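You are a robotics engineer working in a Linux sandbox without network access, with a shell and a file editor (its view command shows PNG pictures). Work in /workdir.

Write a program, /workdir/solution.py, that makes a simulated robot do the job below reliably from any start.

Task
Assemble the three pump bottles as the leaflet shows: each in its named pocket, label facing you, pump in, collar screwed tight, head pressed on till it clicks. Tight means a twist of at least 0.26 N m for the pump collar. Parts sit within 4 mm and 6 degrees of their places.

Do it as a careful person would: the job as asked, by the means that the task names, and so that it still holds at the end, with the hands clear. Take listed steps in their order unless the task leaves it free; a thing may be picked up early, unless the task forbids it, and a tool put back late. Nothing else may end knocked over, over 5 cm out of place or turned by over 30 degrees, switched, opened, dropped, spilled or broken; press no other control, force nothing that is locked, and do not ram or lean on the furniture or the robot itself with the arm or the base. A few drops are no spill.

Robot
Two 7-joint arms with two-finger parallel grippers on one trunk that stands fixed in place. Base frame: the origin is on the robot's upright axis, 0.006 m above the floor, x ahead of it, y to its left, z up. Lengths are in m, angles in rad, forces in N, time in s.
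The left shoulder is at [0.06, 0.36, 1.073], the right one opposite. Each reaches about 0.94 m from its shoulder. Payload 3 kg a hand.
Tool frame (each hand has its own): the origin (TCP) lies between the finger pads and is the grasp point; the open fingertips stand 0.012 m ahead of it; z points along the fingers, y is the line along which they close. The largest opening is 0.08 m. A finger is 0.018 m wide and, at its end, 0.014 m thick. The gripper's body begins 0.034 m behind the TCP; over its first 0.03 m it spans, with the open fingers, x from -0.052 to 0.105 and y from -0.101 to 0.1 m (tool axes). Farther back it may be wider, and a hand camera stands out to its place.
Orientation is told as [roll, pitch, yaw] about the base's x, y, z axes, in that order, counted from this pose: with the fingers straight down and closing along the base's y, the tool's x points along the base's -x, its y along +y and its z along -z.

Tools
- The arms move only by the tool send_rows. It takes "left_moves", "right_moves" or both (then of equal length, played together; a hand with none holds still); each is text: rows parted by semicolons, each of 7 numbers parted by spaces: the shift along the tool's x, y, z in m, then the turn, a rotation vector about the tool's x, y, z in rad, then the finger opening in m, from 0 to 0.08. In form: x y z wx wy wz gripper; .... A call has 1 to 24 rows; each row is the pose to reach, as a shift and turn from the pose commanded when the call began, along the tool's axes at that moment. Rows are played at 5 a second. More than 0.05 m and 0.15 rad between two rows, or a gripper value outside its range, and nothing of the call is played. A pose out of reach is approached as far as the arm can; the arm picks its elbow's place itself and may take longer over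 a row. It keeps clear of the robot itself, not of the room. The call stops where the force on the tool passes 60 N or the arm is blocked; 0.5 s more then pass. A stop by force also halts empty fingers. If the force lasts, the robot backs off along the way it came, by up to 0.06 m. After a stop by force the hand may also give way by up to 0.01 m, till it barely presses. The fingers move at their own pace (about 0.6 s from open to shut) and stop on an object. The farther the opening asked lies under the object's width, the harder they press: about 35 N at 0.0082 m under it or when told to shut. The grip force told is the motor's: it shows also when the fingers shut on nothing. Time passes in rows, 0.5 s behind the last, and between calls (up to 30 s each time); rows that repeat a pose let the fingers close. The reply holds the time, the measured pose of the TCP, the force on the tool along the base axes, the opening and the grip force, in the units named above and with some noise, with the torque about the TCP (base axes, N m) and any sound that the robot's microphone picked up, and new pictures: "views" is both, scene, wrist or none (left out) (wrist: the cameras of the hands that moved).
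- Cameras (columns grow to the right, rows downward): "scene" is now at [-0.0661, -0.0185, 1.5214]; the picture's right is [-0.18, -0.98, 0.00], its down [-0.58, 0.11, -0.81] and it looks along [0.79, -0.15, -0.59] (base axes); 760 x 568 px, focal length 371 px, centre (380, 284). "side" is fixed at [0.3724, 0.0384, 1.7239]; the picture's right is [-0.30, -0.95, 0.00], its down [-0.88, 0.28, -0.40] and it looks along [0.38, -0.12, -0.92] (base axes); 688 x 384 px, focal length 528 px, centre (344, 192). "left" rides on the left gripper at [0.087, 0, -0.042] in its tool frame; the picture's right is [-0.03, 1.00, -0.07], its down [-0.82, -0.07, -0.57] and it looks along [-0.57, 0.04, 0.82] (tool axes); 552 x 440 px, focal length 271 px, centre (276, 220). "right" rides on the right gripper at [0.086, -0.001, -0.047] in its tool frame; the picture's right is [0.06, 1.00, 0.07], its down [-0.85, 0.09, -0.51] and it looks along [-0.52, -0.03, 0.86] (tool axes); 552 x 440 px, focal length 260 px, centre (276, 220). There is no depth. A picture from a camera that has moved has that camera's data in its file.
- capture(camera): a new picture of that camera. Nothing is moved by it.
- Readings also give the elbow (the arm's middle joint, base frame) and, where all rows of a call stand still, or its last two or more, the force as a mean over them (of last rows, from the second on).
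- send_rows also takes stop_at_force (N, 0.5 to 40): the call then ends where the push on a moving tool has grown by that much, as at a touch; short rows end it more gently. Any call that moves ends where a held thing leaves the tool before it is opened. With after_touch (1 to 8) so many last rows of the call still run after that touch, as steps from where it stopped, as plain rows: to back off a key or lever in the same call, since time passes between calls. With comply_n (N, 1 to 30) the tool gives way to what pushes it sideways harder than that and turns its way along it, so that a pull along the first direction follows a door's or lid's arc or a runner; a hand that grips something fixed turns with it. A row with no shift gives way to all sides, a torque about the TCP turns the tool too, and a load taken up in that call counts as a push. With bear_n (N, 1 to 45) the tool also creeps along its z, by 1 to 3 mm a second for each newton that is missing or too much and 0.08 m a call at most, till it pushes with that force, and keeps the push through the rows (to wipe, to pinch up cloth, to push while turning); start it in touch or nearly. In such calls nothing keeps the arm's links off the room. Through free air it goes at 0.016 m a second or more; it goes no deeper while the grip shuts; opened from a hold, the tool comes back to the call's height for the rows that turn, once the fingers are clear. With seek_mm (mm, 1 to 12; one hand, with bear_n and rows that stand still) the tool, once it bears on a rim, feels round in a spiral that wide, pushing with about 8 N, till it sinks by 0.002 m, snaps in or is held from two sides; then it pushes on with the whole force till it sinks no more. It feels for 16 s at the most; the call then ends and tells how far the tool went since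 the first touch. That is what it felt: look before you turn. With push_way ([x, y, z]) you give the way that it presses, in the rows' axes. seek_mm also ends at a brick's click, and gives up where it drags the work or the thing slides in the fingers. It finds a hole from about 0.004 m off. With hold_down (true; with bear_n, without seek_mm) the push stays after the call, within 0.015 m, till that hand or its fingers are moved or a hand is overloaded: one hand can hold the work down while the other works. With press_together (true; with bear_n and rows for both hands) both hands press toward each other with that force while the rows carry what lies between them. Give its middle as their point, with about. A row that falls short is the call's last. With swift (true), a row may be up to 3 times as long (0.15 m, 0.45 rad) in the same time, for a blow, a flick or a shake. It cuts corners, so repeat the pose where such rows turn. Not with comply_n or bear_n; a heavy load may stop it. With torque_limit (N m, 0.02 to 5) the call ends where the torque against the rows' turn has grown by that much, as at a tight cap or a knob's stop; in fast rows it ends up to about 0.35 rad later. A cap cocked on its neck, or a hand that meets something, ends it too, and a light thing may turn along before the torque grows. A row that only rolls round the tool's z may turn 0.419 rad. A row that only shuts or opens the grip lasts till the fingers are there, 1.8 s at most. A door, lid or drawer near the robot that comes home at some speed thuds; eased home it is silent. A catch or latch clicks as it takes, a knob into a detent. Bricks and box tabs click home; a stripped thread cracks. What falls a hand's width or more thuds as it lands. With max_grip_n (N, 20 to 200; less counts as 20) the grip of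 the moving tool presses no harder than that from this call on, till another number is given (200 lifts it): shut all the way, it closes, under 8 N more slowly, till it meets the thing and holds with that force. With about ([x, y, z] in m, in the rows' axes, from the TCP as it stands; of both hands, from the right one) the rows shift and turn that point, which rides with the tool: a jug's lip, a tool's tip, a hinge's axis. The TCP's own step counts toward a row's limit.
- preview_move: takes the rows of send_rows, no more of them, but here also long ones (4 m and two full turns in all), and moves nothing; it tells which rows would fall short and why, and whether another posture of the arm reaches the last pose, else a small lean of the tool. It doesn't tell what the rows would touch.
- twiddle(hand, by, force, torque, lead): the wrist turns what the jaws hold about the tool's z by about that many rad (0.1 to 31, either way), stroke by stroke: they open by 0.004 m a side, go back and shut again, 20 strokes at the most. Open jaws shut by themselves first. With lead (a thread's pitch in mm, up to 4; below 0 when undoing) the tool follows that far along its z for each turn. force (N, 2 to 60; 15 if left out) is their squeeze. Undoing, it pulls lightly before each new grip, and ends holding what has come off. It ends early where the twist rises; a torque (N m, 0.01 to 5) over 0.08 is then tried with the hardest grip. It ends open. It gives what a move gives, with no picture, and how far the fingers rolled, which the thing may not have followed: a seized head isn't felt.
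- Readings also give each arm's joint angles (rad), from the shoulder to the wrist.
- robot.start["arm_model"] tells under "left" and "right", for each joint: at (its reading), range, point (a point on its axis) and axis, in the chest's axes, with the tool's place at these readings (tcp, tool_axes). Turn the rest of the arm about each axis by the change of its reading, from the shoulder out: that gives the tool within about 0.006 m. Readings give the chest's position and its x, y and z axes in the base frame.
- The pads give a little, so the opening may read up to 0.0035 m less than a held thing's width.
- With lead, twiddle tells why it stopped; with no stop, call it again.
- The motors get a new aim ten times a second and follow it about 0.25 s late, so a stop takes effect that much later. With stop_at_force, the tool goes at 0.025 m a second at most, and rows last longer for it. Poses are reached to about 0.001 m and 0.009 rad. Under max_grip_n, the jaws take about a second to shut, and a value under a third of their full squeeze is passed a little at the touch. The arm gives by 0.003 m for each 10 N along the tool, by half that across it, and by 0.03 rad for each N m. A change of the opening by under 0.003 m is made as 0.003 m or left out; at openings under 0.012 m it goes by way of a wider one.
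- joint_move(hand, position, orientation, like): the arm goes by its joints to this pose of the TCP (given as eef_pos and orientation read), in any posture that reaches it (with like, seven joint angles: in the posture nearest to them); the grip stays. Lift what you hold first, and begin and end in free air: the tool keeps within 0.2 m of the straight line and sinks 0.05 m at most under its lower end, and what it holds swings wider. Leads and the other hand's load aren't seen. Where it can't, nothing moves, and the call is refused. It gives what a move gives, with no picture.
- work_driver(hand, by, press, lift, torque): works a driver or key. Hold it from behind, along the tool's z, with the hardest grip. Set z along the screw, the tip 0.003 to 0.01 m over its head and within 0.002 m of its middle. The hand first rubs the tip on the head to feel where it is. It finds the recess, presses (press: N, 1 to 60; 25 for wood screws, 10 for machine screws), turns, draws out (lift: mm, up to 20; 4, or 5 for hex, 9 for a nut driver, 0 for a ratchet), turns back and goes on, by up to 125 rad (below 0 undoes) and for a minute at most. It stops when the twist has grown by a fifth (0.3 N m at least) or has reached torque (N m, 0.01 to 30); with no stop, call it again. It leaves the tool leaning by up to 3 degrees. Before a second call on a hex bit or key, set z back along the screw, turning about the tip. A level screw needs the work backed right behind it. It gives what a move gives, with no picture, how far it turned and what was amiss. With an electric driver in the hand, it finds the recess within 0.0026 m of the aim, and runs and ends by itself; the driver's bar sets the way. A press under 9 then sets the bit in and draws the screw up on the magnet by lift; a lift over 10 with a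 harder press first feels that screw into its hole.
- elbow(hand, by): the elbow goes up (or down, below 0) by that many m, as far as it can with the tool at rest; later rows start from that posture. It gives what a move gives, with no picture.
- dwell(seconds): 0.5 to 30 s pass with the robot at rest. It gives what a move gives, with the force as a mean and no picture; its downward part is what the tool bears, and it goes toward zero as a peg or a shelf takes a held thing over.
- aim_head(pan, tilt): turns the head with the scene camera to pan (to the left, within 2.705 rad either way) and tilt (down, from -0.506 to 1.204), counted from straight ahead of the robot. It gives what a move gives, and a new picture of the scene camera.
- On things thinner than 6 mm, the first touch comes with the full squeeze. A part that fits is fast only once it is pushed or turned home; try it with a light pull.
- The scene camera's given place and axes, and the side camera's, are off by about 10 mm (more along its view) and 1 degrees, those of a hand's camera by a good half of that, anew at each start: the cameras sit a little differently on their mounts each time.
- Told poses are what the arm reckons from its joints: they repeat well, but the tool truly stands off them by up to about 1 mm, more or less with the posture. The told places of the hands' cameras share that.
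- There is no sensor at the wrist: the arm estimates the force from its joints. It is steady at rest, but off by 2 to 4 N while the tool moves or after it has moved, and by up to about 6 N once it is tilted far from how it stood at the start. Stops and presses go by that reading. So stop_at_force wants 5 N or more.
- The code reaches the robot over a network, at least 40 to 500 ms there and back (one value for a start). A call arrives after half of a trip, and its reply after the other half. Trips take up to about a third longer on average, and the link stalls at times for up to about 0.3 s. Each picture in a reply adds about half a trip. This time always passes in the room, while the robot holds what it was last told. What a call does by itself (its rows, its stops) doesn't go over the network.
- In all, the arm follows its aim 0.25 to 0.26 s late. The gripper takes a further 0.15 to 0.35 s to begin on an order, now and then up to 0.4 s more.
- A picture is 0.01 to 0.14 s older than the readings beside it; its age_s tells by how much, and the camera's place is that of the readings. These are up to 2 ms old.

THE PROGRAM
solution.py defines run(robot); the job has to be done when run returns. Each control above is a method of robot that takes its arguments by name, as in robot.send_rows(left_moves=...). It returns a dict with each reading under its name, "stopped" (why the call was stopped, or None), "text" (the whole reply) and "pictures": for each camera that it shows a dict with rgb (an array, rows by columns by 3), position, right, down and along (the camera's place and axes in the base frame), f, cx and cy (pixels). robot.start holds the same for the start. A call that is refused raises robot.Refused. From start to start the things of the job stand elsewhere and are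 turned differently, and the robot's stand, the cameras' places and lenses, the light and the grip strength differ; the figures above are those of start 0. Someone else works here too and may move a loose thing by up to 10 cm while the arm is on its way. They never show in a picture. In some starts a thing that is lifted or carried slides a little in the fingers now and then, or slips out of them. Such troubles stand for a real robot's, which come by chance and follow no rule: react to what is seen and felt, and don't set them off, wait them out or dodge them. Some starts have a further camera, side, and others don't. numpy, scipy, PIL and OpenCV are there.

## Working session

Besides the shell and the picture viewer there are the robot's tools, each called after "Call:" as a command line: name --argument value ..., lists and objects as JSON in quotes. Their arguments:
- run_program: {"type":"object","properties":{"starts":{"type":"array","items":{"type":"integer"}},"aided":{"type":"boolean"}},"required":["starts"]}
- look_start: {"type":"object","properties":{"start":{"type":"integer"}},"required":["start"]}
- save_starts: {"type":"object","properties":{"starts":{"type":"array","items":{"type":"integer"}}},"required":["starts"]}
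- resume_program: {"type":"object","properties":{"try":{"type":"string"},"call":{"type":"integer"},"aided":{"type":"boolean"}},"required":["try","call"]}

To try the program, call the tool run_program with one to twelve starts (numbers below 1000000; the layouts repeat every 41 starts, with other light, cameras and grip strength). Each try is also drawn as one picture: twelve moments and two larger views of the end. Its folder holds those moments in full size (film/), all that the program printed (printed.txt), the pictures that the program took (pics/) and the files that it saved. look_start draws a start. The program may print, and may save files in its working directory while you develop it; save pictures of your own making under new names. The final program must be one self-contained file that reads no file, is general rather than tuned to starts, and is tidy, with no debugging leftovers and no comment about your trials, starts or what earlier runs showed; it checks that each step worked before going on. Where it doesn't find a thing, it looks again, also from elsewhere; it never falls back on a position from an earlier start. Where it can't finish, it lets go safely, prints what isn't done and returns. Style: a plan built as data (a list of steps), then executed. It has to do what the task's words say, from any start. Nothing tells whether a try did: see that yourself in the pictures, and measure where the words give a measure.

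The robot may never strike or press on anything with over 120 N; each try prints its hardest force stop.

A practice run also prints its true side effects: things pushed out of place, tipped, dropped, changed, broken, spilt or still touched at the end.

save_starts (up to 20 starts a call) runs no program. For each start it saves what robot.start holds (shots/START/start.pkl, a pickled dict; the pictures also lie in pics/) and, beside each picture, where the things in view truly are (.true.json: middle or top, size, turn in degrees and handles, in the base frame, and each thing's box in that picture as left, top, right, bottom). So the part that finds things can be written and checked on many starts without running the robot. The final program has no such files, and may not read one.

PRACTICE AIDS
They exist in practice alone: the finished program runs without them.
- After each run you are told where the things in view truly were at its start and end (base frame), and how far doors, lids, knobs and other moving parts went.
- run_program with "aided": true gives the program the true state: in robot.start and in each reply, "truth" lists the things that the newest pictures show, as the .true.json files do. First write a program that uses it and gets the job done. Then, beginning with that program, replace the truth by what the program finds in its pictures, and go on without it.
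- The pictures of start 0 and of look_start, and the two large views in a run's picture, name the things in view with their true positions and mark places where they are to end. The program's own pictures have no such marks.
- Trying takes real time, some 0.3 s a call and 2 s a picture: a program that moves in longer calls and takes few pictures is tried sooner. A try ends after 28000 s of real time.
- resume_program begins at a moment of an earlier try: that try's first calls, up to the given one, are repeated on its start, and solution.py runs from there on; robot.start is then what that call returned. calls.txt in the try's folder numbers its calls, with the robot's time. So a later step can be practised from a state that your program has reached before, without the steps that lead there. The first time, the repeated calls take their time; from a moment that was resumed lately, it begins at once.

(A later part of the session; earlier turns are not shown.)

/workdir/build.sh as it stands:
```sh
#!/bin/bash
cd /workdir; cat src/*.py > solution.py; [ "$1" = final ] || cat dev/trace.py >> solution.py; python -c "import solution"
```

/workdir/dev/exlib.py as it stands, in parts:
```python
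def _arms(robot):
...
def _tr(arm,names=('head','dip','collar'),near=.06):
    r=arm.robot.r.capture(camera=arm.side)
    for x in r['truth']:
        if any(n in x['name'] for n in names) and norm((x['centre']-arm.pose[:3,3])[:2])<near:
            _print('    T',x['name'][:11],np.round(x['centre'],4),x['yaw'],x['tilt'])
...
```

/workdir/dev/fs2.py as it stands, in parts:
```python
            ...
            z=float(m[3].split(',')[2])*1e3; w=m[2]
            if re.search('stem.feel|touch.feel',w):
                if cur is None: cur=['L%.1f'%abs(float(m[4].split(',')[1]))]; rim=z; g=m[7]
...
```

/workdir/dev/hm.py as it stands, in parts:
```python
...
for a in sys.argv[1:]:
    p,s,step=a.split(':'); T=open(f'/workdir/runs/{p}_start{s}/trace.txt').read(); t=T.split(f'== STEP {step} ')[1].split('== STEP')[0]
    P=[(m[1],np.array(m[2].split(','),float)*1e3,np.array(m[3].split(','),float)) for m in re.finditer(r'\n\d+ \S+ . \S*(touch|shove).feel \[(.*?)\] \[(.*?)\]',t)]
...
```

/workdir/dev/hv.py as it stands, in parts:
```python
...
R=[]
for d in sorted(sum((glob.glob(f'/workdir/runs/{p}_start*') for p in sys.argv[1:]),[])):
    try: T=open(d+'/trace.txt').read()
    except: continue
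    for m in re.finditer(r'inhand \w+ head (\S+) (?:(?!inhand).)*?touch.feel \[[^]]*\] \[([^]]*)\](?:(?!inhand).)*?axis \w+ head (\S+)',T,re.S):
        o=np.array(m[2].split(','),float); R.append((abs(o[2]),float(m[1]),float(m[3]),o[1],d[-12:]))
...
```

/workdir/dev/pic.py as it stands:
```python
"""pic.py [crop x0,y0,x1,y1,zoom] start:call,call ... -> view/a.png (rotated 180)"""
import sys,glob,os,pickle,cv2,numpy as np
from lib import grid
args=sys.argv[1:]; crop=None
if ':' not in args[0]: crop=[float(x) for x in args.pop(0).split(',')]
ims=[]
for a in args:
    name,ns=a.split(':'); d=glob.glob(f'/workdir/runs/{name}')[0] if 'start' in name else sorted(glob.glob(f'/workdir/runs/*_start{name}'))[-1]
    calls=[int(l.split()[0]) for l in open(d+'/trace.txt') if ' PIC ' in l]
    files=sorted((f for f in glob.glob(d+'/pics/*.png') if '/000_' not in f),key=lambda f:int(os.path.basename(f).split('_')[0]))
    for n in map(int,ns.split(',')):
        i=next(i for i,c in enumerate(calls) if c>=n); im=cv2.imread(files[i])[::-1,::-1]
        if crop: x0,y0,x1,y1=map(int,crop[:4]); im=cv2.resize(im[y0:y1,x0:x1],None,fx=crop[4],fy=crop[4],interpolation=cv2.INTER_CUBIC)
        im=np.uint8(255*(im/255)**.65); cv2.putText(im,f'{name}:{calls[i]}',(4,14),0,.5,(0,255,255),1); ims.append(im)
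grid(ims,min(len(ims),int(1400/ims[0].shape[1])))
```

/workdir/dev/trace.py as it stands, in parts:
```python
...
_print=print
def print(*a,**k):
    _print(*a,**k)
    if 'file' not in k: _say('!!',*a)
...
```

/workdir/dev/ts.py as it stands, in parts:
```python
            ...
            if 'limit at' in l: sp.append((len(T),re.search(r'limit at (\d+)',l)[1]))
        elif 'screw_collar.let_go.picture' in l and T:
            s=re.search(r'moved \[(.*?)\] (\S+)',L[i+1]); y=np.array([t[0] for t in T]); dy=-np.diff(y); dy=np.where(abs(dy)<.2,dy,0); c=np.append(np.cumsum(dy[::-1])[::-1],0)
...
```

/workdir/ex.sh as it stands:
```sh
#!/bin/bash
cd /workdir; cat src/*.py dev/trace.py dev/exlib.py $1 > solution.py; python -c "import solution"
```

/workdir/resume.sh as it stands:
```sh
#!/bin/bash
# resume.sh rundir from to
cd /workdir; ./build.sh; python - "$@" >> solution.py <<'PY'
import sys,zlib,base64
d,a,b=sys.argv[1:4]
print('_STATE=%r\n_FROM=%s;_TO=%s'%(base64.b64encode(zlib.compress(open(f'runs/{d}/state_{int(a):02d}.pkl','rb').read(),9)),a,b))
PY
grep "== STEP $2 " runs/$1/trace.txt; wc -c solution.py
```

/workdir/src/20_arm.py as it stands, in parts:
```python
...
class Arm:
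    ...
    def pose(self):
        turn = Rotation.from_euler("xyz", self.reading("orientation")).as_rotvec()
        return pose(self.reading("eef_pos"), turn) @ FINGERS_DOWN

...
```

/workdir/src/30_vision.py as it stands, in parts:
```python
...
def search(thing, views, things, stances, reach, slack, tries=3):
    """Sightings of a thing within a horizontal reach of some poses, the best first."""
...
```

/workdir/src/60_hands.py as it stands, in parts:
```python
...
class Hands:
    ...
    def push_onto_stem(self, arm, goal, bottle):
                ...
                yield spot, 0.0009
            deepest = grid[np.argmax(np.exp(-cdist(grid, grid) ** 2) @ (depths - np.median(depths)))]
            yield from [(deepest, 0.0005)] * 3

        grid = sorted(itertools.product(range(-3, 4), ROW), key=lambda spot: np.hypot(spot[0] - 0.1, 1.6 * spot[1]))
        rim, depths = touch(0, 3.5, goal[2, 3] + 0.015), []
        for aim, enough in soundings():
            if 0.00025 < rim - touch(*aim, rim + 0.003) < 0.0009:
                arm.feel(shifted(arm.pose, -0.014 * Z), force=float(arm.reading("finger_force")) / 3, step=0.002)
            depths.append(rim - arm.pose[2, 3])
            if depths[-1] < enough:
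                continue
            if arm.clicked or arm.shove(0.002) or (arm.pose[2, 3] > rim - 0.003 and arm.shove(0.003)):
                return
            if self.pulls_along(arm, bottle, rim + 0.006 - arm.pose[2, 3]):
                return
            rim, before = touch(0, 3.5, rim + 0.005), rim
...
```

```bash
cd /workdir/dev; python pic.py 150,20,400,300,1.8 067_start314:8,14,38,53 061_start314:0 2>/dev/null || python pic.py 150,20,400,300,1.8 067_start314:8,14,38,53
```

```text
(no output)
```

View /workdir/view/a.png

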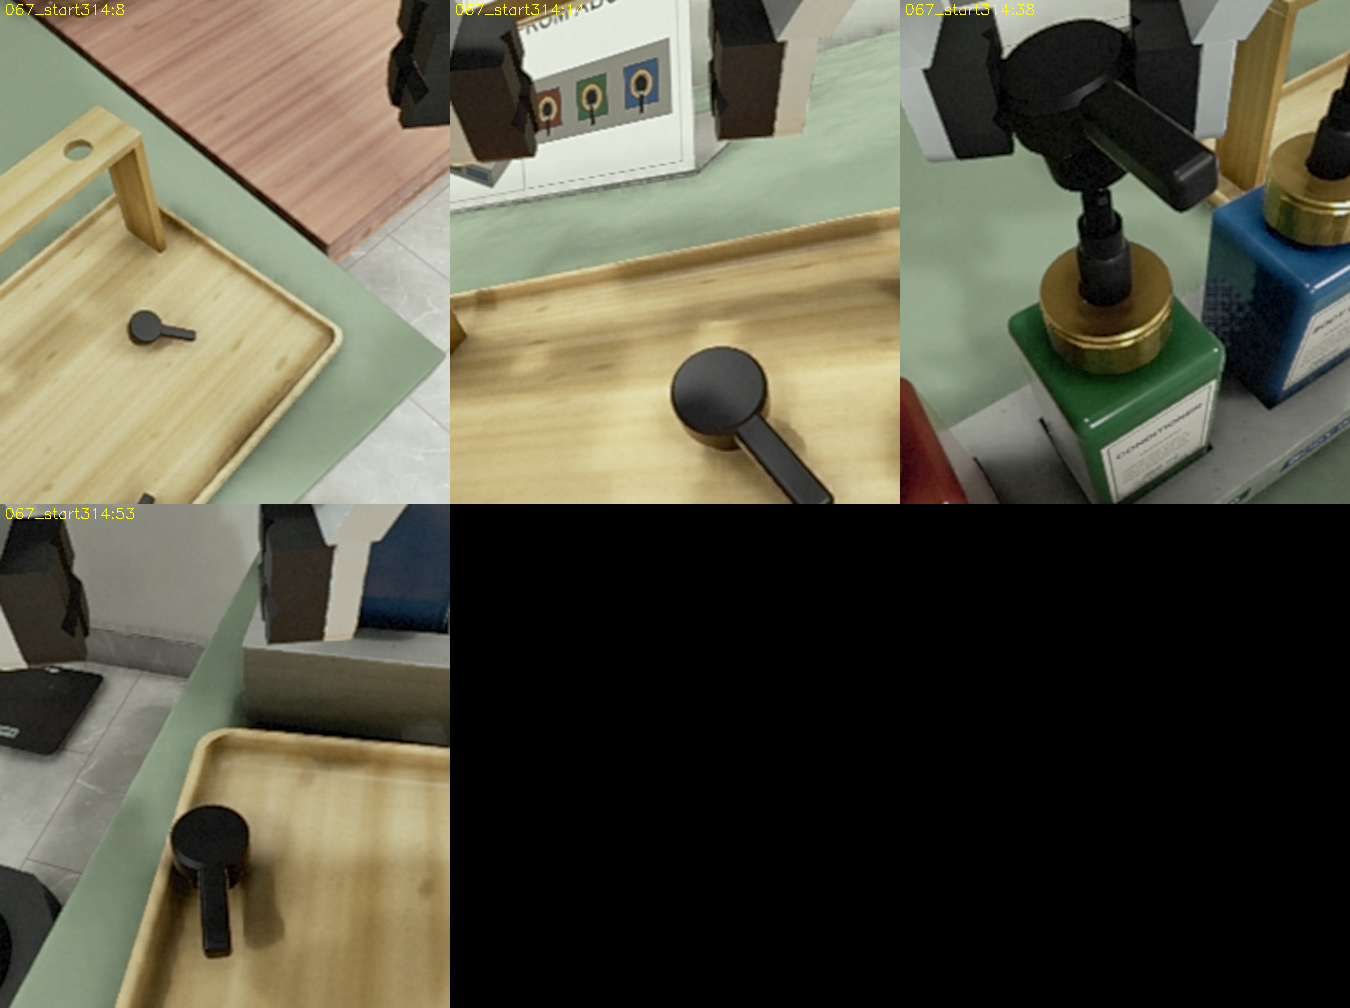

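```bash
cd /workdir; sed -i 's/arm.feel(shifted(arm.pose, -0.014 \* Z), force/arm.feel(shifted(arm.pose, -0.025 * Z), force/' src/60_hands.py; ./resume.sh 055_start287 14 24; for a in "051_start275 17" "062_start311 17" "060_start304 20" "050_start273 17"; do set -- $a; grep "== STEP $2 " runs/$1/trace.txt; done
```

```text
== STEP 14 put the left head on after call 569
132599 solution.py
== STEP 17 put the middle head on after call 472
== STEP 17 put the middle head on after call 464
== STEP 20 put the right head on after call 697
== STEP 17 put the middle head on after call 510
```

Call:
resume_program --try "055_start287" --call 569

```text
start 287: the program ran to its end; ended at 967 s after 98 calls; force stops 0; side effects: none; picture: runs/068_start287/film.png
truly, at the start (base frame, m): stone bottle holder middle [0.785, -0.058, 0.75], turned -173.0 degrees; brown shampoo bottle middle [0.772, 0.28, 0.792], turned -132.0 degrees; pump with dip tube middle [0.699, -0.242, 0.812], turned -168.0 degrees; green conditioner bottle middle [0.723, 0.168, 0.792], turned 88.0 degrees; pump with dip tube middle [0.701, -0.312, 0.812], turned 41.0 degrees; blue body wash bottle middle [0.689, 0.291, 0.792], turned 114.0 degrees; pump with dip tube middle [0.703, -0.381, 0.812], turned -120.0 degrees; pump collar middle [0.636, -0.215, 0.746], turned -24.0 degrees; pump head middle [0.559, -0.249, 0.748], turned -59.0 degrees; pump collar middle [0.63, -0.301, 0.746], turned -149.0 degrees; pump head middle [0.563, -0.309, 0.748], turned -138.0 degrees; pump collar middle [0.639, -0.406, 0.746], turned -142.0 degrees; pump head middle [0.573, -0.377, 0.748], turned -50.0 degrees; bottle tray middle [0.741, 0.248, 0.742], turned -73.0 degrees; pump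 tray middle [0.641, -0.314, 0.789], turned -88.0 degrees
truly, at the end (base frame, m): stone bottle holder middle [0.602, -0.025, 0.75], turned -90.0 degrees; brown shampoo bottle middle [0.602, 0.053, 0.797], turned -91.0 degrees; pump with dip tube middle [0.602, 0.053, 0.817], turned -149.0 degrees; green conditioner bottle middle [0.602, -0.025, 0.797], turned -90.0 degrees; pump with dip tube middle [0.602, -0.103, 0.817], turned 58.0 degrees; blue body wash bottle middle [0.603, -0.103, 0.797], turned -91.0 degrees; pump with dip tube middle [0.602, -0.026, 0.817], turned -84.0 degrees; pump collar middle [0.603, -0.103, 0.847], turned -76.0 degrees; pump head middle [0.59, 0.053, 0.886], turned -89.0 degrees; pump collar middle [0.602, 0.053, 0.847], turned 147.0 degrees; pump head middle [0.591, -0.103, 0.886], turned -90.0 degrees; pump collar middle [0.602, -0.025, 0.847], turned 96.0 degrees; pump head middle [0.59, -0.026, 0.886], turned -90.0 degrees; bottle tray middle [0.741, 0.248, 0.742], turned -73.0 degrees; pump tray middle [0.641, -0.314, 0.789], turned -88.0 degrees
clock 966.6 calls 98 cpu 23
```

```bash
cd /workdir; cat > dev/hs.py <<'E'
"""hs.py prefix...: head insertions"""
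import sys,re,glob,numpy as np
for p in sys.argv[1:]:
  for d in sorted(glob.glob(f'/workdir/runs/{p}_start*')):
    try: T=open(d+'/trace.txt').read()
    except: continue
    k=re.search(r'scale (\S+)',T); k=k and k[1]; out=[]; g=0
    for step in (14,17,20):
        if f'== STEP {step} ' not in T: continue
        t=T.split(f'== STEP {step} ')[1].split('== STEP')[0]; o=''; rim=None
        for l in t.split('\n'):
            m=re.match(r'\d+ \S+ (.) (\S*) \[(.*?)\] \[(.*?)\] F \[(.*?)\] M \S+ w (\S+) (\d+)(.*)',l)
            if l.startswith('!! T'): o+=' !'+l.split(': ')[-1][:34]; rim=None
            if not m: continue
            z=float(m[3].split(',')[2])*1e3; s='*'*('snap' in m[8])
            if 'touch.feel' in m[2]:
                if rim is None: rim=z; g=m[7]; o+=' '+m[1]
                else: o+=' %.1f%s'%(rim-z,s)
            if 'stem.feel' in m[2]: o+='>%.1f%s'%(rim-z,s)
            if 'shove' in m[2]: o+=' S%.1f%s'%(rim-z,s)
            if 'pulls_along.move' in m[2]: o+=' pull'; rim=None
            if 'pulls_along.feel' in m[2]: o+='+'
        out.append(o)
    if out: print(d.split('/')[-1].replace('_start',':'),'k',k,'g',g,' |'.join(out))
E
python dev/hs.py 068; ./resume.sh 051_start275 17 24
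```

```text
068:287 k None g 34  r 0.3>0.6 0.4>0.9 S8.4* | r 0.5>0.8 0.2 0.6>0.7 0.3>0.7 0.0 0.8>1.1 S8.6* | r 0.8>1.1 S8.6*
== STEP 17 put the middle head on after call 472
132799 solution.py
```

Call:
resume_program --try "051_start275" --call 472

```text
start 275: the program ran to its end; ended at 842 s after 95 calls; force stops 0; side effects: none; picture: runs/069_start275/film.png
truly, at the start (base frame, m): stone bottle holder middle [0.738, 0.106, 0.765], turned 11.0 degrees; brown shampoo bottle middle [0.658, 0.459, 0.807], turned -23.0 degrees; pump with dip tube middle [0.745, -0.095, 0.827], turned -103.0 degrees; green conditioner bottle middle [0.788, 0.454, 0.807], turned 20.0 degrees; pump with dip tube middle [0.757, -0.164, 0.827], turned -155.0 degrees; blue body wash bottle middle [0.739, 0.348, 0.807], turned 178.0 degrees; pump with dip tube middle [0.769, -0.234, 0.827], turned -83.0 degrees; pump collar middle [0.685, -0.09, 0.76], turned -65.0 degrees; pump head middle [0.602, -0.125, 0.763], turned 23.0 degrees; pump collar middle [0.706, -0.166, 0.76], turned 49.0 degrees; pump head middle [0.639, -0.175, 0.763], turned 26.0 degrees; pump collar middle [0.689, -0.234, 0.76], turned -120.0 degrees; pump head middle [0.626, -0.245, 0.763], turned 116.0 degrees; pump tray middle [0.697, -0.175, 0.804], turned -80.0 degrees; bottle tray middle [0.727, 0.435, 0.756], turned -64.0 degrees
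truly, at the end (base frame, m): stone bottle holder middle [0.612, 0.101, 0.765], turned -91.0 degrees; brown shampoo bottle middle [0.613, 0.181, 0.812], turned -91.0 degrees; pump with dip tube middle [0.611, 0.1, 0.832], turned -77.0 degrees; green conditioner bottle middle [0.612, 0.101, 0.812], turned -91.0 degrees; pump with dip tube middle [0.613, 0.181, 0.832], turned -121.0 degrees; blue body wash bottle middle [0.611, 0.023, 0.812], turned -91.0 degrees; pump with dip tube middle [0.612, 0.023, 0.832], turned -73.0 degrees; pump collar middle [0.611, 0.023, 0.863], turned -65.0 degrees; pump head middle [0.6, 0.023, 0.901], turned -91.0 degrees; pump collar middle [0.612, 0.101, 0.863], turned 93.0 degrees; pump head middle [0.602, 0.182, 0.902], turned -92.0 degrees; pump collar middle [0.613, 0.181, 0.863], turned -73.0 degrees; pump head middle [0.599, 0.101, 0.902], turned -93.0 degrees; bottle tray middle [0.727, 0.435, 0.756], turned -64.0 degrees; pump tray middle [0.693, -0.175, 0.804], turned -81.0 degrees
clock 842.1 calls 95 cpu 17
```

```bash
cd /workdir; python dev/hs.py 069; cat > dev/y4.py <<'E'
def run(robot):
    A=_arms(robot); arm=min(A,key=lambda a:a.pose[2,3]); _print(robot.start['text'][:900])
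    _tr(arm)
E
./ex.sh dev/y4.py; grep -h -B5 -A2 "tighten.*passed its limit" runs/0[56]*/trace.txt | grep -v "PIC\|spot" | sed -E 's/stopped in row ([0-9]*) \([a-z]* hand\)/row \1/; s/the force on the tool passed its limit//; s/\(the readings.*//; s/,//g; s/screw_collar.//' | cut -c1-140 | head -60
```

```text
069:275 k None g 59  r 0.1 0.3>0.4 0.5>0.5 0.2 -0.1 0.3>0.4 0.3>0.4 0.2 0.3>0.4 0.3>0.6 0.3>0.4 0.5>0.6 0.5>0.5 0.3>0.3 1.1 S11.2* | r 0.6>3.5 S11.8*
271 507.6 l tighten [0.6414 0.1632 0.8768] [0.0 -0.007 -1.293] F [-5.7 5.4 28.0] M -0.17 w 0.035 42
273 509.3 l tighten [0.6411 0.1632 0.8766] [0.0 -0.009 -1.389] F [-3.2 4.1 26.1] M -0.21 w 0.035 42
274 510.4 l tighten [0.6412 0.1631 0.8766] [0.0 -0.007 -1.487] F [-2.5 4.6 25.2] M -0.02 w 0.035 43
275 511.5 l tighten [0.6418 0.1631 0.8767] [-0.005 -0.003 -1.513] F [-0.6 1.4 0.8] M -0.08 w 0.035 43 row 1:  at 60 N 
276 513.0 l tighten [0.6418 0.1631 0.8765] [-0.003 -0.003 -1.513] F [-5.9 4.6 20.6] M -0.13 w 0.035 42
--
397 632.6 r tighten [0.6271 0.0959 0.8663] [-0.002 -0.016 0.987] F [-6.3 -7.1 27.4] M -0.19 w 0.0328 40
398 633.4 r tighten [0.6271 0.0961 0.8663] [-0.004 -0.014 0.887] F [-6.8 -8.7 28.5] M -0.13 w 0.0328 40
399 634.2 r tighten [0.6275 0.096 0.8651] [0.0 -0.016 0.786] F [-6.7 -5.1 25.7] M -0.05 w 0.0328 40
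401 635.5 r tighten [0.6277 0.0961 0.8652] [0.003 -0.014 0.766] F [-1.7 -3.3 0.3] M -0.18 w 0.0326 39 row 1:  at 60 N 
402 636.7 r tighten [0.6276 0.096 0.865] [0.003 -0.018 0.766] F [-7.1 -6.9 17.9] M -0.11 w 0.0326 39
403 637.5 r tighten [0.6279 0.0958 0.865] [0.007 -0.017 0.667] F [-8.0 -9.0 21.7] M -0.12 w 0.0326 39
--
436 860.8 r tighten [0.6144 0.0978 0.8587] [-0.005 -0.021 0.658] F [-1.7 -2.6 38.8] M 0.34 w 0.0339 33
437 861.8 r tighten [0.6154 0.0975 0.8586] [-0.003 -0.023 0.648] F [-0.9 -0.7 41.8] M 0.37 w 0.0339 33
438 862.9 r tighten [0.6159 0.0977 0.8586] [-0.003 -0.023 0.64] F [-1.8 -2.1 44.7] M 0.39 w 0.0339 33
440 865.0 r tighten [0.6156 0.098 0.8544] [0.0 -0.019 0.621] F [1.5 -1.0 3.3] M 0.04 w 0.0339 33 row 1:  at 90 N 
441 866.5 r tighten [0.6171 0.0993 0.8543] [0.0 -0.021 0.62] F [0.7 -1.9 16.4] M 0.05 w 0.0339 33
442 867.5 r tighten [0.6179 0.0998 0.8544] [0.0 -0.023 0.616] F [0.2 -2.6 22.5] M 0.13 w 0.0339 33
--
281 564.3 r tighten [0.6674 -0.0117 0.8826] [-0.007 -0.002 1.094] F [-4.2 -4.2 25.0] M -0.08 w 0.0354 68
282 565.4 r tighten [0.6675 -0.0117 0.8826] [-0.007 -0.002 0.997] F [-5.3 -3.3 25.7] M -0.11 w 0.0354 68
283 566.5 r tighten [0.6675 -0.0117 0.8825] [-0.007 -0.001 0.897] F [-5.9 -4.0 25.5] M -0.09 w 0.0354 68
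285 568.9 r tighten [0.6683 -0.0122 0.8829] [-0.007 -0.005 0.796] F [-0.4 -0.2 2.8] M 0.08 w 0.0355 68 row 1:  at 60 N 
286 570.5 r tighten [0.6688 -0.0111 0.8825] [-0.012 -0.009 0.796] F [-3.0 -2.9 19.1] M 0.02 w 0.0355 68
287 571.6 r tighten [0.6689 -0.0111 0.8825] [-0.012 -0.009 0.7] F [-4.6 -2.6 21.8] M 0.04 w 0.0355 68
--
509 780.6 r tighten [0.6351 -0.0163 0.8661] [-0.009 -0.004 1.625] F [-5.4 -0.6 36.3] M 0.13 w 0.0333 36
510 781.5 r tighten [0.6351 -0.0162 0.8661] [-0.009 -0.005 1.595] F [-4.7 -1.6 34.6] M 0.09 w 0.0333 37
512 783.1 r tighten [0.6352 -0.0162 0.866] [-0.009 -0.007 1.56] F [-7.5 -2.3 36.7] M 0.1 w 0.0333 37
513 784.3 r tighten [0.6357 -0.0161 0.8663] [-0.012 -0.007 1.522] F [-1.8 -0.8 1.0] M -0.02 w 0.0333 37 row 1:  at 60 N 
514 785.7 r tighten [0.6364 -0.0158 0.8663] [-0.012 -0.006 1.522] F [-5.8 -3.5 18.6] M 0.0 w 0.0333 37
515 786.6 r tighten [0.6369 -0.0156 0.8663] [-0.014 -0.007 1.422] F [-5.7 -4.7 20.6] M -0.02 w 0.0333 37
```

```bash
cd /workdir && cat build.sh && ./build.sh final && python dev/lint.py; wc -l solution.py; ls | head -50
```

```text
#!/bin/bash
cd /workdir; cat src/*.py > solution.py; [ "$1" = final ] || cat dev/trace.py >> solution.py; python -c "import solution"
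lines 2000 long []
unused ['run']
[1382]
2000 solution.py
build.sh
dev
ex.sh
pics
resume.sh
runs
shots
solution.py
src
start0
t2.sh
tr.sh
view
```

```bash
cd /workdir && cat src/70_job.py
```

```text
# ---------------------------------------------------------------- the steps of the job

STROKE, FREE_THREAD = 2.35, 10.0
LEAST_TWIST, TIGHT_ENOUGH, TIGHT = 0.26, 0.40, 0.48
STIFFNESS = 3600
SEAT_HEIGHTS = {"pump": BOTTLE_TOP, "collar": BOTTLE_TOP - COLLAR_LOOSE, "head": BOTTLE_TOP + STEM_TOP - HEAD_DEPTH}


def neck_height(bottle):
    """How high the TCP is over a bottle's foot when the fingers hold its collar, with the palm clear of the stem."""
    return (BOTTLE_TOP + STEM_TOP) * bottle.scale - 0.029


class Job(Hands):
    def __init__(self, robot):
        super().__init__(robot)
        self.viewpoints = itertools.cycle([(0, 0, 0), (0.04, 0.05, -0.04), (-0.03, -0.05, 0.03), (0.06, -0.03, 0.02)])
        self.chosen, self.turned, self.holder_slides = {}, dict.fromkeys(ROW, 0.0), False

    def survey(self):
        bench = self.bench = Bench()
        offset, views = next(self.viewpoints), []
        for arm, sides in ((self.right, (-0.05, -0.3)), (self.left, (0.18, 0.45))):
            arm.balance, arm.mount_error, arm.opening = None, np.zeros(6), WIDE_OPEN
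            for side in sides:
                self.travel(arm, tool_pose(np.add((0.62, side, 1.1), offset), lean=-0.15))
                views.append(arm.picture())
        views.sort(key=lambda view: view.eye[1])
        bench.find_holder(views)
        bench.find_parts(views[2:], views[:2])
        bench.map_table(views)
        bottles = [thing for thing in bench.things if thing.kind == "bottle"]
        among_bottles = np.mean([bottle.at for bottle in bottles], axis=0) + 0.06 * Z
        views += self.look(among_bottles, (-1.1, 0, 1.1), arms=[self.left])
        views += self.look(bench.holder.at, (0.5,), arms=[self.right])
        views += self.look(bench.tray.at + 0.06 * Z, yaw_of(bench.tray.pose) + np.array([2.4, 1.5]), 0.25,
                           arms=[self.right])
        bench.calibrate(views, 0.03)
        bench.map_table(views)
        bench.set_height(self.touch_table(), views)
        bench.bottle_spots = np.array([bottle.at for bottle in bottles])
        for thing in (bench.holder, *bottles):
            self.find_front(thing, views)

    def touch_table(self):
        """The table's height, from a light touch of the shut fingers on a bare spot."""
        bench, arm = self.bench, self.right
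        spots = GROUND[bench.room > 0.03][::5] + bench.table * Z
        for spot in spots[np.argsort(norm(spots - bench.holder.at + 0.15 * X + 0.1 * Y))]:
            tool = tool_pose(spot + FINGERTIP * Z)
            if path_cost(bench, arm, rising(shifted(tool, 0.012 * Z), 0.05), 0, ()) < 0.15:
                arm.opening = 0.0
                self.travel(arm, shifted(tool, 0.06 * Z))
                arm.feel(shifted(tool, 0.02 * Z))
                if arm.feel(shifted(tool, -0.012 * Z), force=6, step=0.002) and arm.is_at(tool, 0.008):
                    arm.send([STILL] * 6, bear_n=7)
                    height = arm.pose[2, 3] - FINGERTIP
                    arm.move(shifted(tool, HOVER * Z))
                    return height
                break
        raise Trouble("the table was not felt where it is seen")

    def face_holder(self):
        bench = self.bench
        place = next((place for place in holder_places(bench, self.left, self.right)[:40]
                      if plan_transfer(bench, self.arms, bench.holder, Seat(None, place))), None)
        if place is None:
            raise Trouble("there is no room to turn the holder")
        if place is not bench.holder.pose:
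            self.bring(bench.holder, Seat(None, place))
        views = self.look_from_front(bench.holder.at)
        bench.holder.lost = not bench.spot(bench.holder, views)
        evidence, bench.order = bench.read_plates(views)
        if bench.holder.lost or evidence[0] <= 0:
            self.find(bench.holder)
            raise Trouble("the name plates are not to be seen in front")

    def look_from_front(self, target, azimuths=(0,)):
        return self.look(target, np.add(azimuths, wrap(yaw_of(self.bench.holder.pose) - FACING_ROBOT)), pitch=0.75)

    def bring(self, part, seat, stopovers=2):
        """Get a part onto its seat, if need be by way of other places."""
        if seat.support and part.lost and apart(part.pose, seat.pose) < 0.02:
            part.rests_on = seat.support
            if not self.sits(part, seat, self.look_from_front(seat.pose[:3, 3], (0.5, -0.5))):
                part.rests_on = None
        if seat.support and part.rests_on is seat.support:
            return
        try:
            self.take(part, seat)
            self.deliver()
        except OutOfReach:
            stop = stopovers and part.shape.tip and plan_stopover(self.bench, self.arms, part, seat)
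            if not stop:
                raise
            was_lying = part.lying
            self.take(part, stop)
            self.deliver()
            part.lost = was_lying
            self.bring(part, seat, stopovers - 1)

    def bottle_at(self, place):
        return self.bench.named(f"{self.bench.order[ROW.index(place)]} bottle")

    def seat_bottle(self, place):
        bench, bottle = self.bench, self.bottle_at(place)
        self.bring(bottle, Seat(bench.holder, bench.pocket(place)))
        views = self.look_from_front(bottle.at + 0.05 * Z)
        bench.spot(bench.holder, views)
        self.find_front(bottle, views)
        if abs(yaw_of(inverse(bench.holder.pose) @ bottle.pose)) > 0.1:
            bottle.rests_on = None
            raise Trouble("the label does not face the front")

    def seat_for(self, kind, place):
        return Seat(self.bottle_at(place), pose(self.bench.scale * SEAT_HEIGHTS[kind] * Z))

    def mount(self, kind, place):
        """Put the handiest loose part of a kind on a bottle."""
        bench, seat = self.bench, self.seat_for(kind, place)
        part = self.chosen.get((kind, place))
        if part is None or not (part.lost or part.rests_on is seat.support):
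            self.chosen[kind, place] = None
            costs = {part: getattr(plan_transfer(bench, self.arms, part, seat), "cost", np.inf)
                     for part in bench.things if part.kind == kind and part not in self.chosen.values()}
            part = self.chosen[kind, place] = min(costs, key=costs.get)
            if kind == "collar" and costs[part] > AWKWARD:
                with contextlib.suppress(OutOfReach):
                    self.rake(part, place)
                self.deliver()
        self.bring(part, seat)

    def rake(self, collar, place):
        """Draw a collar away from the rack with the tube of a pump."""
        bench, pump = self.bench, self.chosen["pump", place]
        goal = rake_goal(bench, self.arms, collar, self.seat_for("collar", place))
        plan_rake(bench, self.right, inverse(tool_pose(PUMP_GRIP * Z)), collar, goal)
        arm = self.take(pump, self.seat_for("pump", place), [self.right])
        outside, over, *stroke = plan_rake(bench, arm, arm.held_pose, collar, goal)
        self.travel(arm, outside)
        arm.move(over, step=0.015)
        view, planned = arm.picture(), collar.at - pump.to_base(-TUBE_LENGTH * Z)
        bench.spot_in_hand(arm, view)
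        if bench.spot(collar, [view]):
            change = collar.at - pump.to_base(-TUBE_LENGTH * Z) - planned
            arm.settle(shifted(over, change))
            arm.move(*(shifted(corner, change) for corner in stroke), step=0.006)
        arm.move(outside, step=0.015)
        collar.pose, collar.failed_grips = pose(goal), ()
        collar.lost = not bench.spot(collar, [arm.picture()])

    def reach_neck(self, arm, bottle, yaw, lean=0.0):
        """Bring the open fingers around the neck of a bottle in the holder; returns their pose."""
        bench, height = self.bench, neck_height(bottle)
        arm.opening = COLLAR_WIDTH * bench.scale + 0.01
        self.travel(arm, tool_pose(bottle.at + (height + 0.055) * Z, yaw, lean))
        view = arm.picture()
        bench.holder.lost = not (bench.spot(bench.holder, [view]) and bench.spot(bottle, [view]))
        if bench.holder.lost:
            raise Trouble("the holder is not where it was")
        tool = tool_pose(bottle.at + height * Z, yaw, lean)
        arm.settle(shifted(tool, 0.05 * Z))
        arm.reach(tool, bottle.name)
        return tool

    def steady(self, place):
        """Hold an outer bottle with the hand on its side, leaning away from the other hand, if there is room."""
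        bench, bottle, arm = self.bench, self.bottle_at(place), self.arms[place > 0]
        attitude = yaw_of(bench.holder.pose) - FACING_ROBOT - 1.15 * arm.sign, 0.5
        path = rising(tool_pose(bottle.at + neck_height(bottle) * Z, *attitude), HOVER)
        if path_cost(bench, arm, path, 0.06, (bottle, *bench.load(bottle))) < 3:
            self.reach_neck(arm, bottle, *attitude)
            arm.grip((COLLAR_WIDTH if self.turned[place] else NECK_WIDTH) * bench.scale, bottle.name)
            arm.steadying = True

    def screw_collar(self, place):
        bench, bottle, collar = self.bench, self.bottle_at(place), self.chosen["collar", place]
        sunk = min(COLLAR_LOOSE + THREAD_PITCH * self.turned[place] / (2 * np.pi), COLLAR_TIGHT)
        collar.pose = bottle.pose @ pose(bench.scale * (BOTTLE_TOP - sunk) * Z)
        if place and self.holder_slides:
            self.steady(-place)
        free = [arm for arm in self.arms if not arm.steadying]
        neck, front = bottle.at + neck_height(bottle) * Z, yaw_of(bench.holder.pose) - FACING_ROBOT
        sweeps = {arm: front - arm.sign * np.pi / 2 + np.linspace(STROKE, -STROKE, 5) / 2 for arm in free}
        arm = min(free, key=lambda arm: 0.3 * arm.is_at(arm.home)
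                  + max(arm.strain(tool_pose(neck, yaw)) for yaw in sweeps[arm]))
        start, idle = self.reach_neck(arm, bottle, sweeps[arm][0]), [arm.twist]
        for _ in range(12):
            arm.grip(COLLAR_WIDTH * bench.scale, collar.name)
            idle.append(arm.twist)
            self.turned[place] += STROKE
            if self.turned[place] < FREE_THREAD:
                tight = self.run_down(arm, idle)
            else:
                tight = self.tighten(arm, np.median(idle), watch=len(free) > 1)
            arm.release()
            arm.roll_to(start)
            if tight:
                self.let_go(arm, collar, Seat(bottle, pose(bench.scale * (BOTTLE_TOP - COLLAR_TIGHT) * Z)))
                self.back_off()
                return
        raise Trouble("the collar does not get tight")

    @staticmethod
    def run_down(arm, idle):
        """One brisk stroke along the free part of the thread."""
        rows = [((0.002 + THREAD_PITCH * turn / (2 * np.pi)) * Z, turn * Z) for turn in np.linspace(0, STROKE, 9)]
        arm.send([*rows, (rows[-1][0] - rows[0][0], rows[-1][1])], torque_limit=0.6)
        idle.append(arm.twist)

    def tighten(self, arm, idle, watch):
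        """Turn in small steps, bearing down so that the holder stays; tells whether the twist reached its measure.

        A watched holder that is seen to turn along is borne down on harder, and turned back in the end.
        """
        holder = self.bench.holder
        turned, twists, stops, drags, placed = 0, [0] * 6, 0, 0, holder.pose
        bearing_down = [(press / STIFFNESS * Z, 0 * Z) for press in (15, 25, 35)]
        arm.send(bearing_down)
        while turned < STROKE and drags < 2 and np.mean(twists[-3:]) < TIGHT and np.mean(twists[-6:]) < TIGHT_ENOUGH:
            seated = drags or np.mean(twists[-4:]) > 0.15 or np.mean(twists[-2:]) > 0.15 or twists[-1] > 0.22
            press = min(40, arm.reading("finger_force")) + 8 * drags if seated else 27
            missing = press - arm.reading("ft_force")[2]
            step = 0.1 if not seated else 0.035 if missing < 7 else 0.01
            if arm.send([(np.clip(missing / STIFFNESS, -0.004, 0.004) * Z, step * Z)]):
                stops += 1
                if stops > 2 or arm.send(bearing_down):
                    raise Trouble("the hand was stopped on the collar")
            turned += step
            twists.append(arm.twist - idle)
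            if watch and len(twists) % 3 == 0:
                drags += self.holder_drag(arm, holder.pose) > 0.05
        arm.send([(0 * Z, -0.015 * Z)] * 5, bear_n=1)
        dragged = watch and self.holder_drag(arm, placed)
        if dragged > 0.06:
            arm.send([(0 * Z, -turn * Z) for turn in np.linspace(0, dragged + 0.03, 10)])
            self.bench.move(holder, placed)
            known, self.holder_slides = self.holder_slides, True
            if not known and np.mean(twists[-3:]) < TIGHT:
                raise Trouble("the holder turns along")
        return turned < STROKE and np.mean(twists[-3:]) > LEAST_TWIST

    def holder_drag(self, arm, since):
        """How far a new picture shows the holder turned along from an earlier pose."""
        self.bench.spot(self.bench.holder, [arm.picture()], least=0)
        return -yaw_of(inverse(since) @ self.bench.holder.pose)

    def press_head(self, place):
        """Press a head home and level with the shut fingertips, and feel its height."""
        bench, head, seat = self.bench, self.chosen["head", place], self.seat_for("head", place)
        top = seat.pose[:3, 3] + (HEAD_TOP * bench.scale + FINGERTIP) * Z
        ways = [(arm, tool_pose(top, yaw_of(seat.pose) - FACING_ROBOT, lean)) for arm in self.arms for lean in LEANS]
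        arm, tool = min(ways, key=lambda way: strain_cost(way[0].strain(shifted(way[1], 0.03 * Z)))
                        + way[0].is_at(way[0].home) + 30 * tilt_of(way[1] @ FINGERS_DOWN))
        arm.opening = 0.0
        self.travel(arm, shifted(tool, 0.03 * Z))
        arm.move(shifted(tool, 0.012 * Z), step=0.01)
        for step in (0.002, 0.003):
            arm.feel(shifted(tool, -0.004 * Z))
            arm.shove(step)
            proud = arm.pose[2, 3] - top[2]
            if proud < 0.003:
                break
        arm.move(shifted(tool, 0.03 * Z), step=0.01)
        if abs(proud) > 0.003 or not self.sits(head, seat, [arm.picture()]):
            raise Trouble("the head does not go home")

    def aim_spout(self, place):
        """Turn a head on its stem, if its spout does not point to the front."""
        head, seat, size = self.chosen["head", place], self.seat_for("head", place), self.bench.scale
        tool = tool_pose(HEAD_GRIP * size * Z, -FACING_ROBOT)
        for _ in range(3):
            if abs(yaw_of(inverse(seat.pose) @ head.pose)) < 0.05:
                return
            arm = min(self.arms, key=lambda arm: arm.strain(seat.pose @ tool) + 0.3 * arm.is_at(arm.home))
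            arm.opening = HEAD_WIDTH * size + 0.012
            self.travel(arm, shifted(head.pose @ tool, 0.04 * Z))
            arm.reach(head.pose @ tool, head.name)
            arm.grip(HEAD_WIDTH * size, head.name)
            arm.move(seat.pose @ tool)
            self.let_go(arm, head, seat)
        raise Trouble("the spout does not turn to the front")

    def inspect(self):
        """See the whole set from two sides: the spouts in front, and every part in its place."""
        bench = self.bench
        views = self.look_from_front(bench.holder.at + 0.09 * Z, (0.5, -0.5))
        if not bench.spot(bench.holder, views):
            self.find(bench.holder)
            raise Trouble("the holder is not where it was")
        for place in ROW:
            head, seat = self.chosen["head", place], self.seat_for("head", place)
            if self.sits(head, seat, views) and abs(yaw_of(inverse(seat.pose) @ head.pose)) > 0.07:
                self.aim_spout(place)
                raise Trouble("a spout had to be turned")
        for part in bench.load(bench.holder):
            seen = fitted(part, part.pose, views, bench.things, FLOATING)
            if part.shape is not PUMP and (seen.agreement < SEEN or norm(seen.at - part.at) > 0.004):
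                raise Trouble(f"the {part.name} does not sit as it should")


@dataclass(frozen=True)
class Step:
    what: str
    action: object
    arguments: tuple = ()
    any_order: bool = False


POCKETS = dict(zip(ROW, ("left", "middle", "right")))
PLAN = [Step("look over the table", Job.survey),
        Step("set the holder with its name plates to the front", Job.face_holder),
        *(Step(f"stand the {POCKETS[place]} bottle in its pocket", Job.seat_bottle, (place,), any_order=True)
          for place in ROW[::-1]),
        *(Step(f"put the {POCKETS[place]} pump in", Job.mount, ("pump", place)) for place in ROW),
        *(step for place in ROW for step in (
            Step(f"lay the {POCKETS[place]} collar on", Job.mount, ("collar", place)),
            Step(f"screw the {POCKETS[place]} collar tight", Job.screw_collar, (place,)))),
        *(step for place in ROW for step in (
            Step(f"put the {POCKETS[place]} head on", Job.mount, ("head", place)),
            Step(f"press the {POCKETS[place]} head home", Job.press_head, (place,)),
            Step(f"point the {POCKETS[place]} spout to the front", Job.aim_spout, (place,)))),
        Step("check the finished set", Job.inspect)]
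ATTEMPTS = 5


def carry_out(job, step):
    """Try a step, and again after a trouble; tells whether it was done."""
    for _ in range(ATTEMPTS):
        try:
            job.catch_up()
            step.action(job, *step.arguments)
            job.left.wary = job.right.wary = False
            return True
        except Trouble as trouble:
            print(f"Trying to {step.what}: {trouble}.")
            job.back_off()
    return False


def run(robot):
    job, undone = Job(robot), list(PLAN)
    while undone:
        due = list(itertools.takewhile(lambda step: step.any_order, undone)) or undone[:1]
        done = next((step for step in due if carry_out(job, step)), None)
        if done is None:
            break
        undone.remove(done)
    job.withdraw()
    print(f"Not done: {'; '.join(step.what for step in undone)}." if undone else "The three bottles are assembled.")
```

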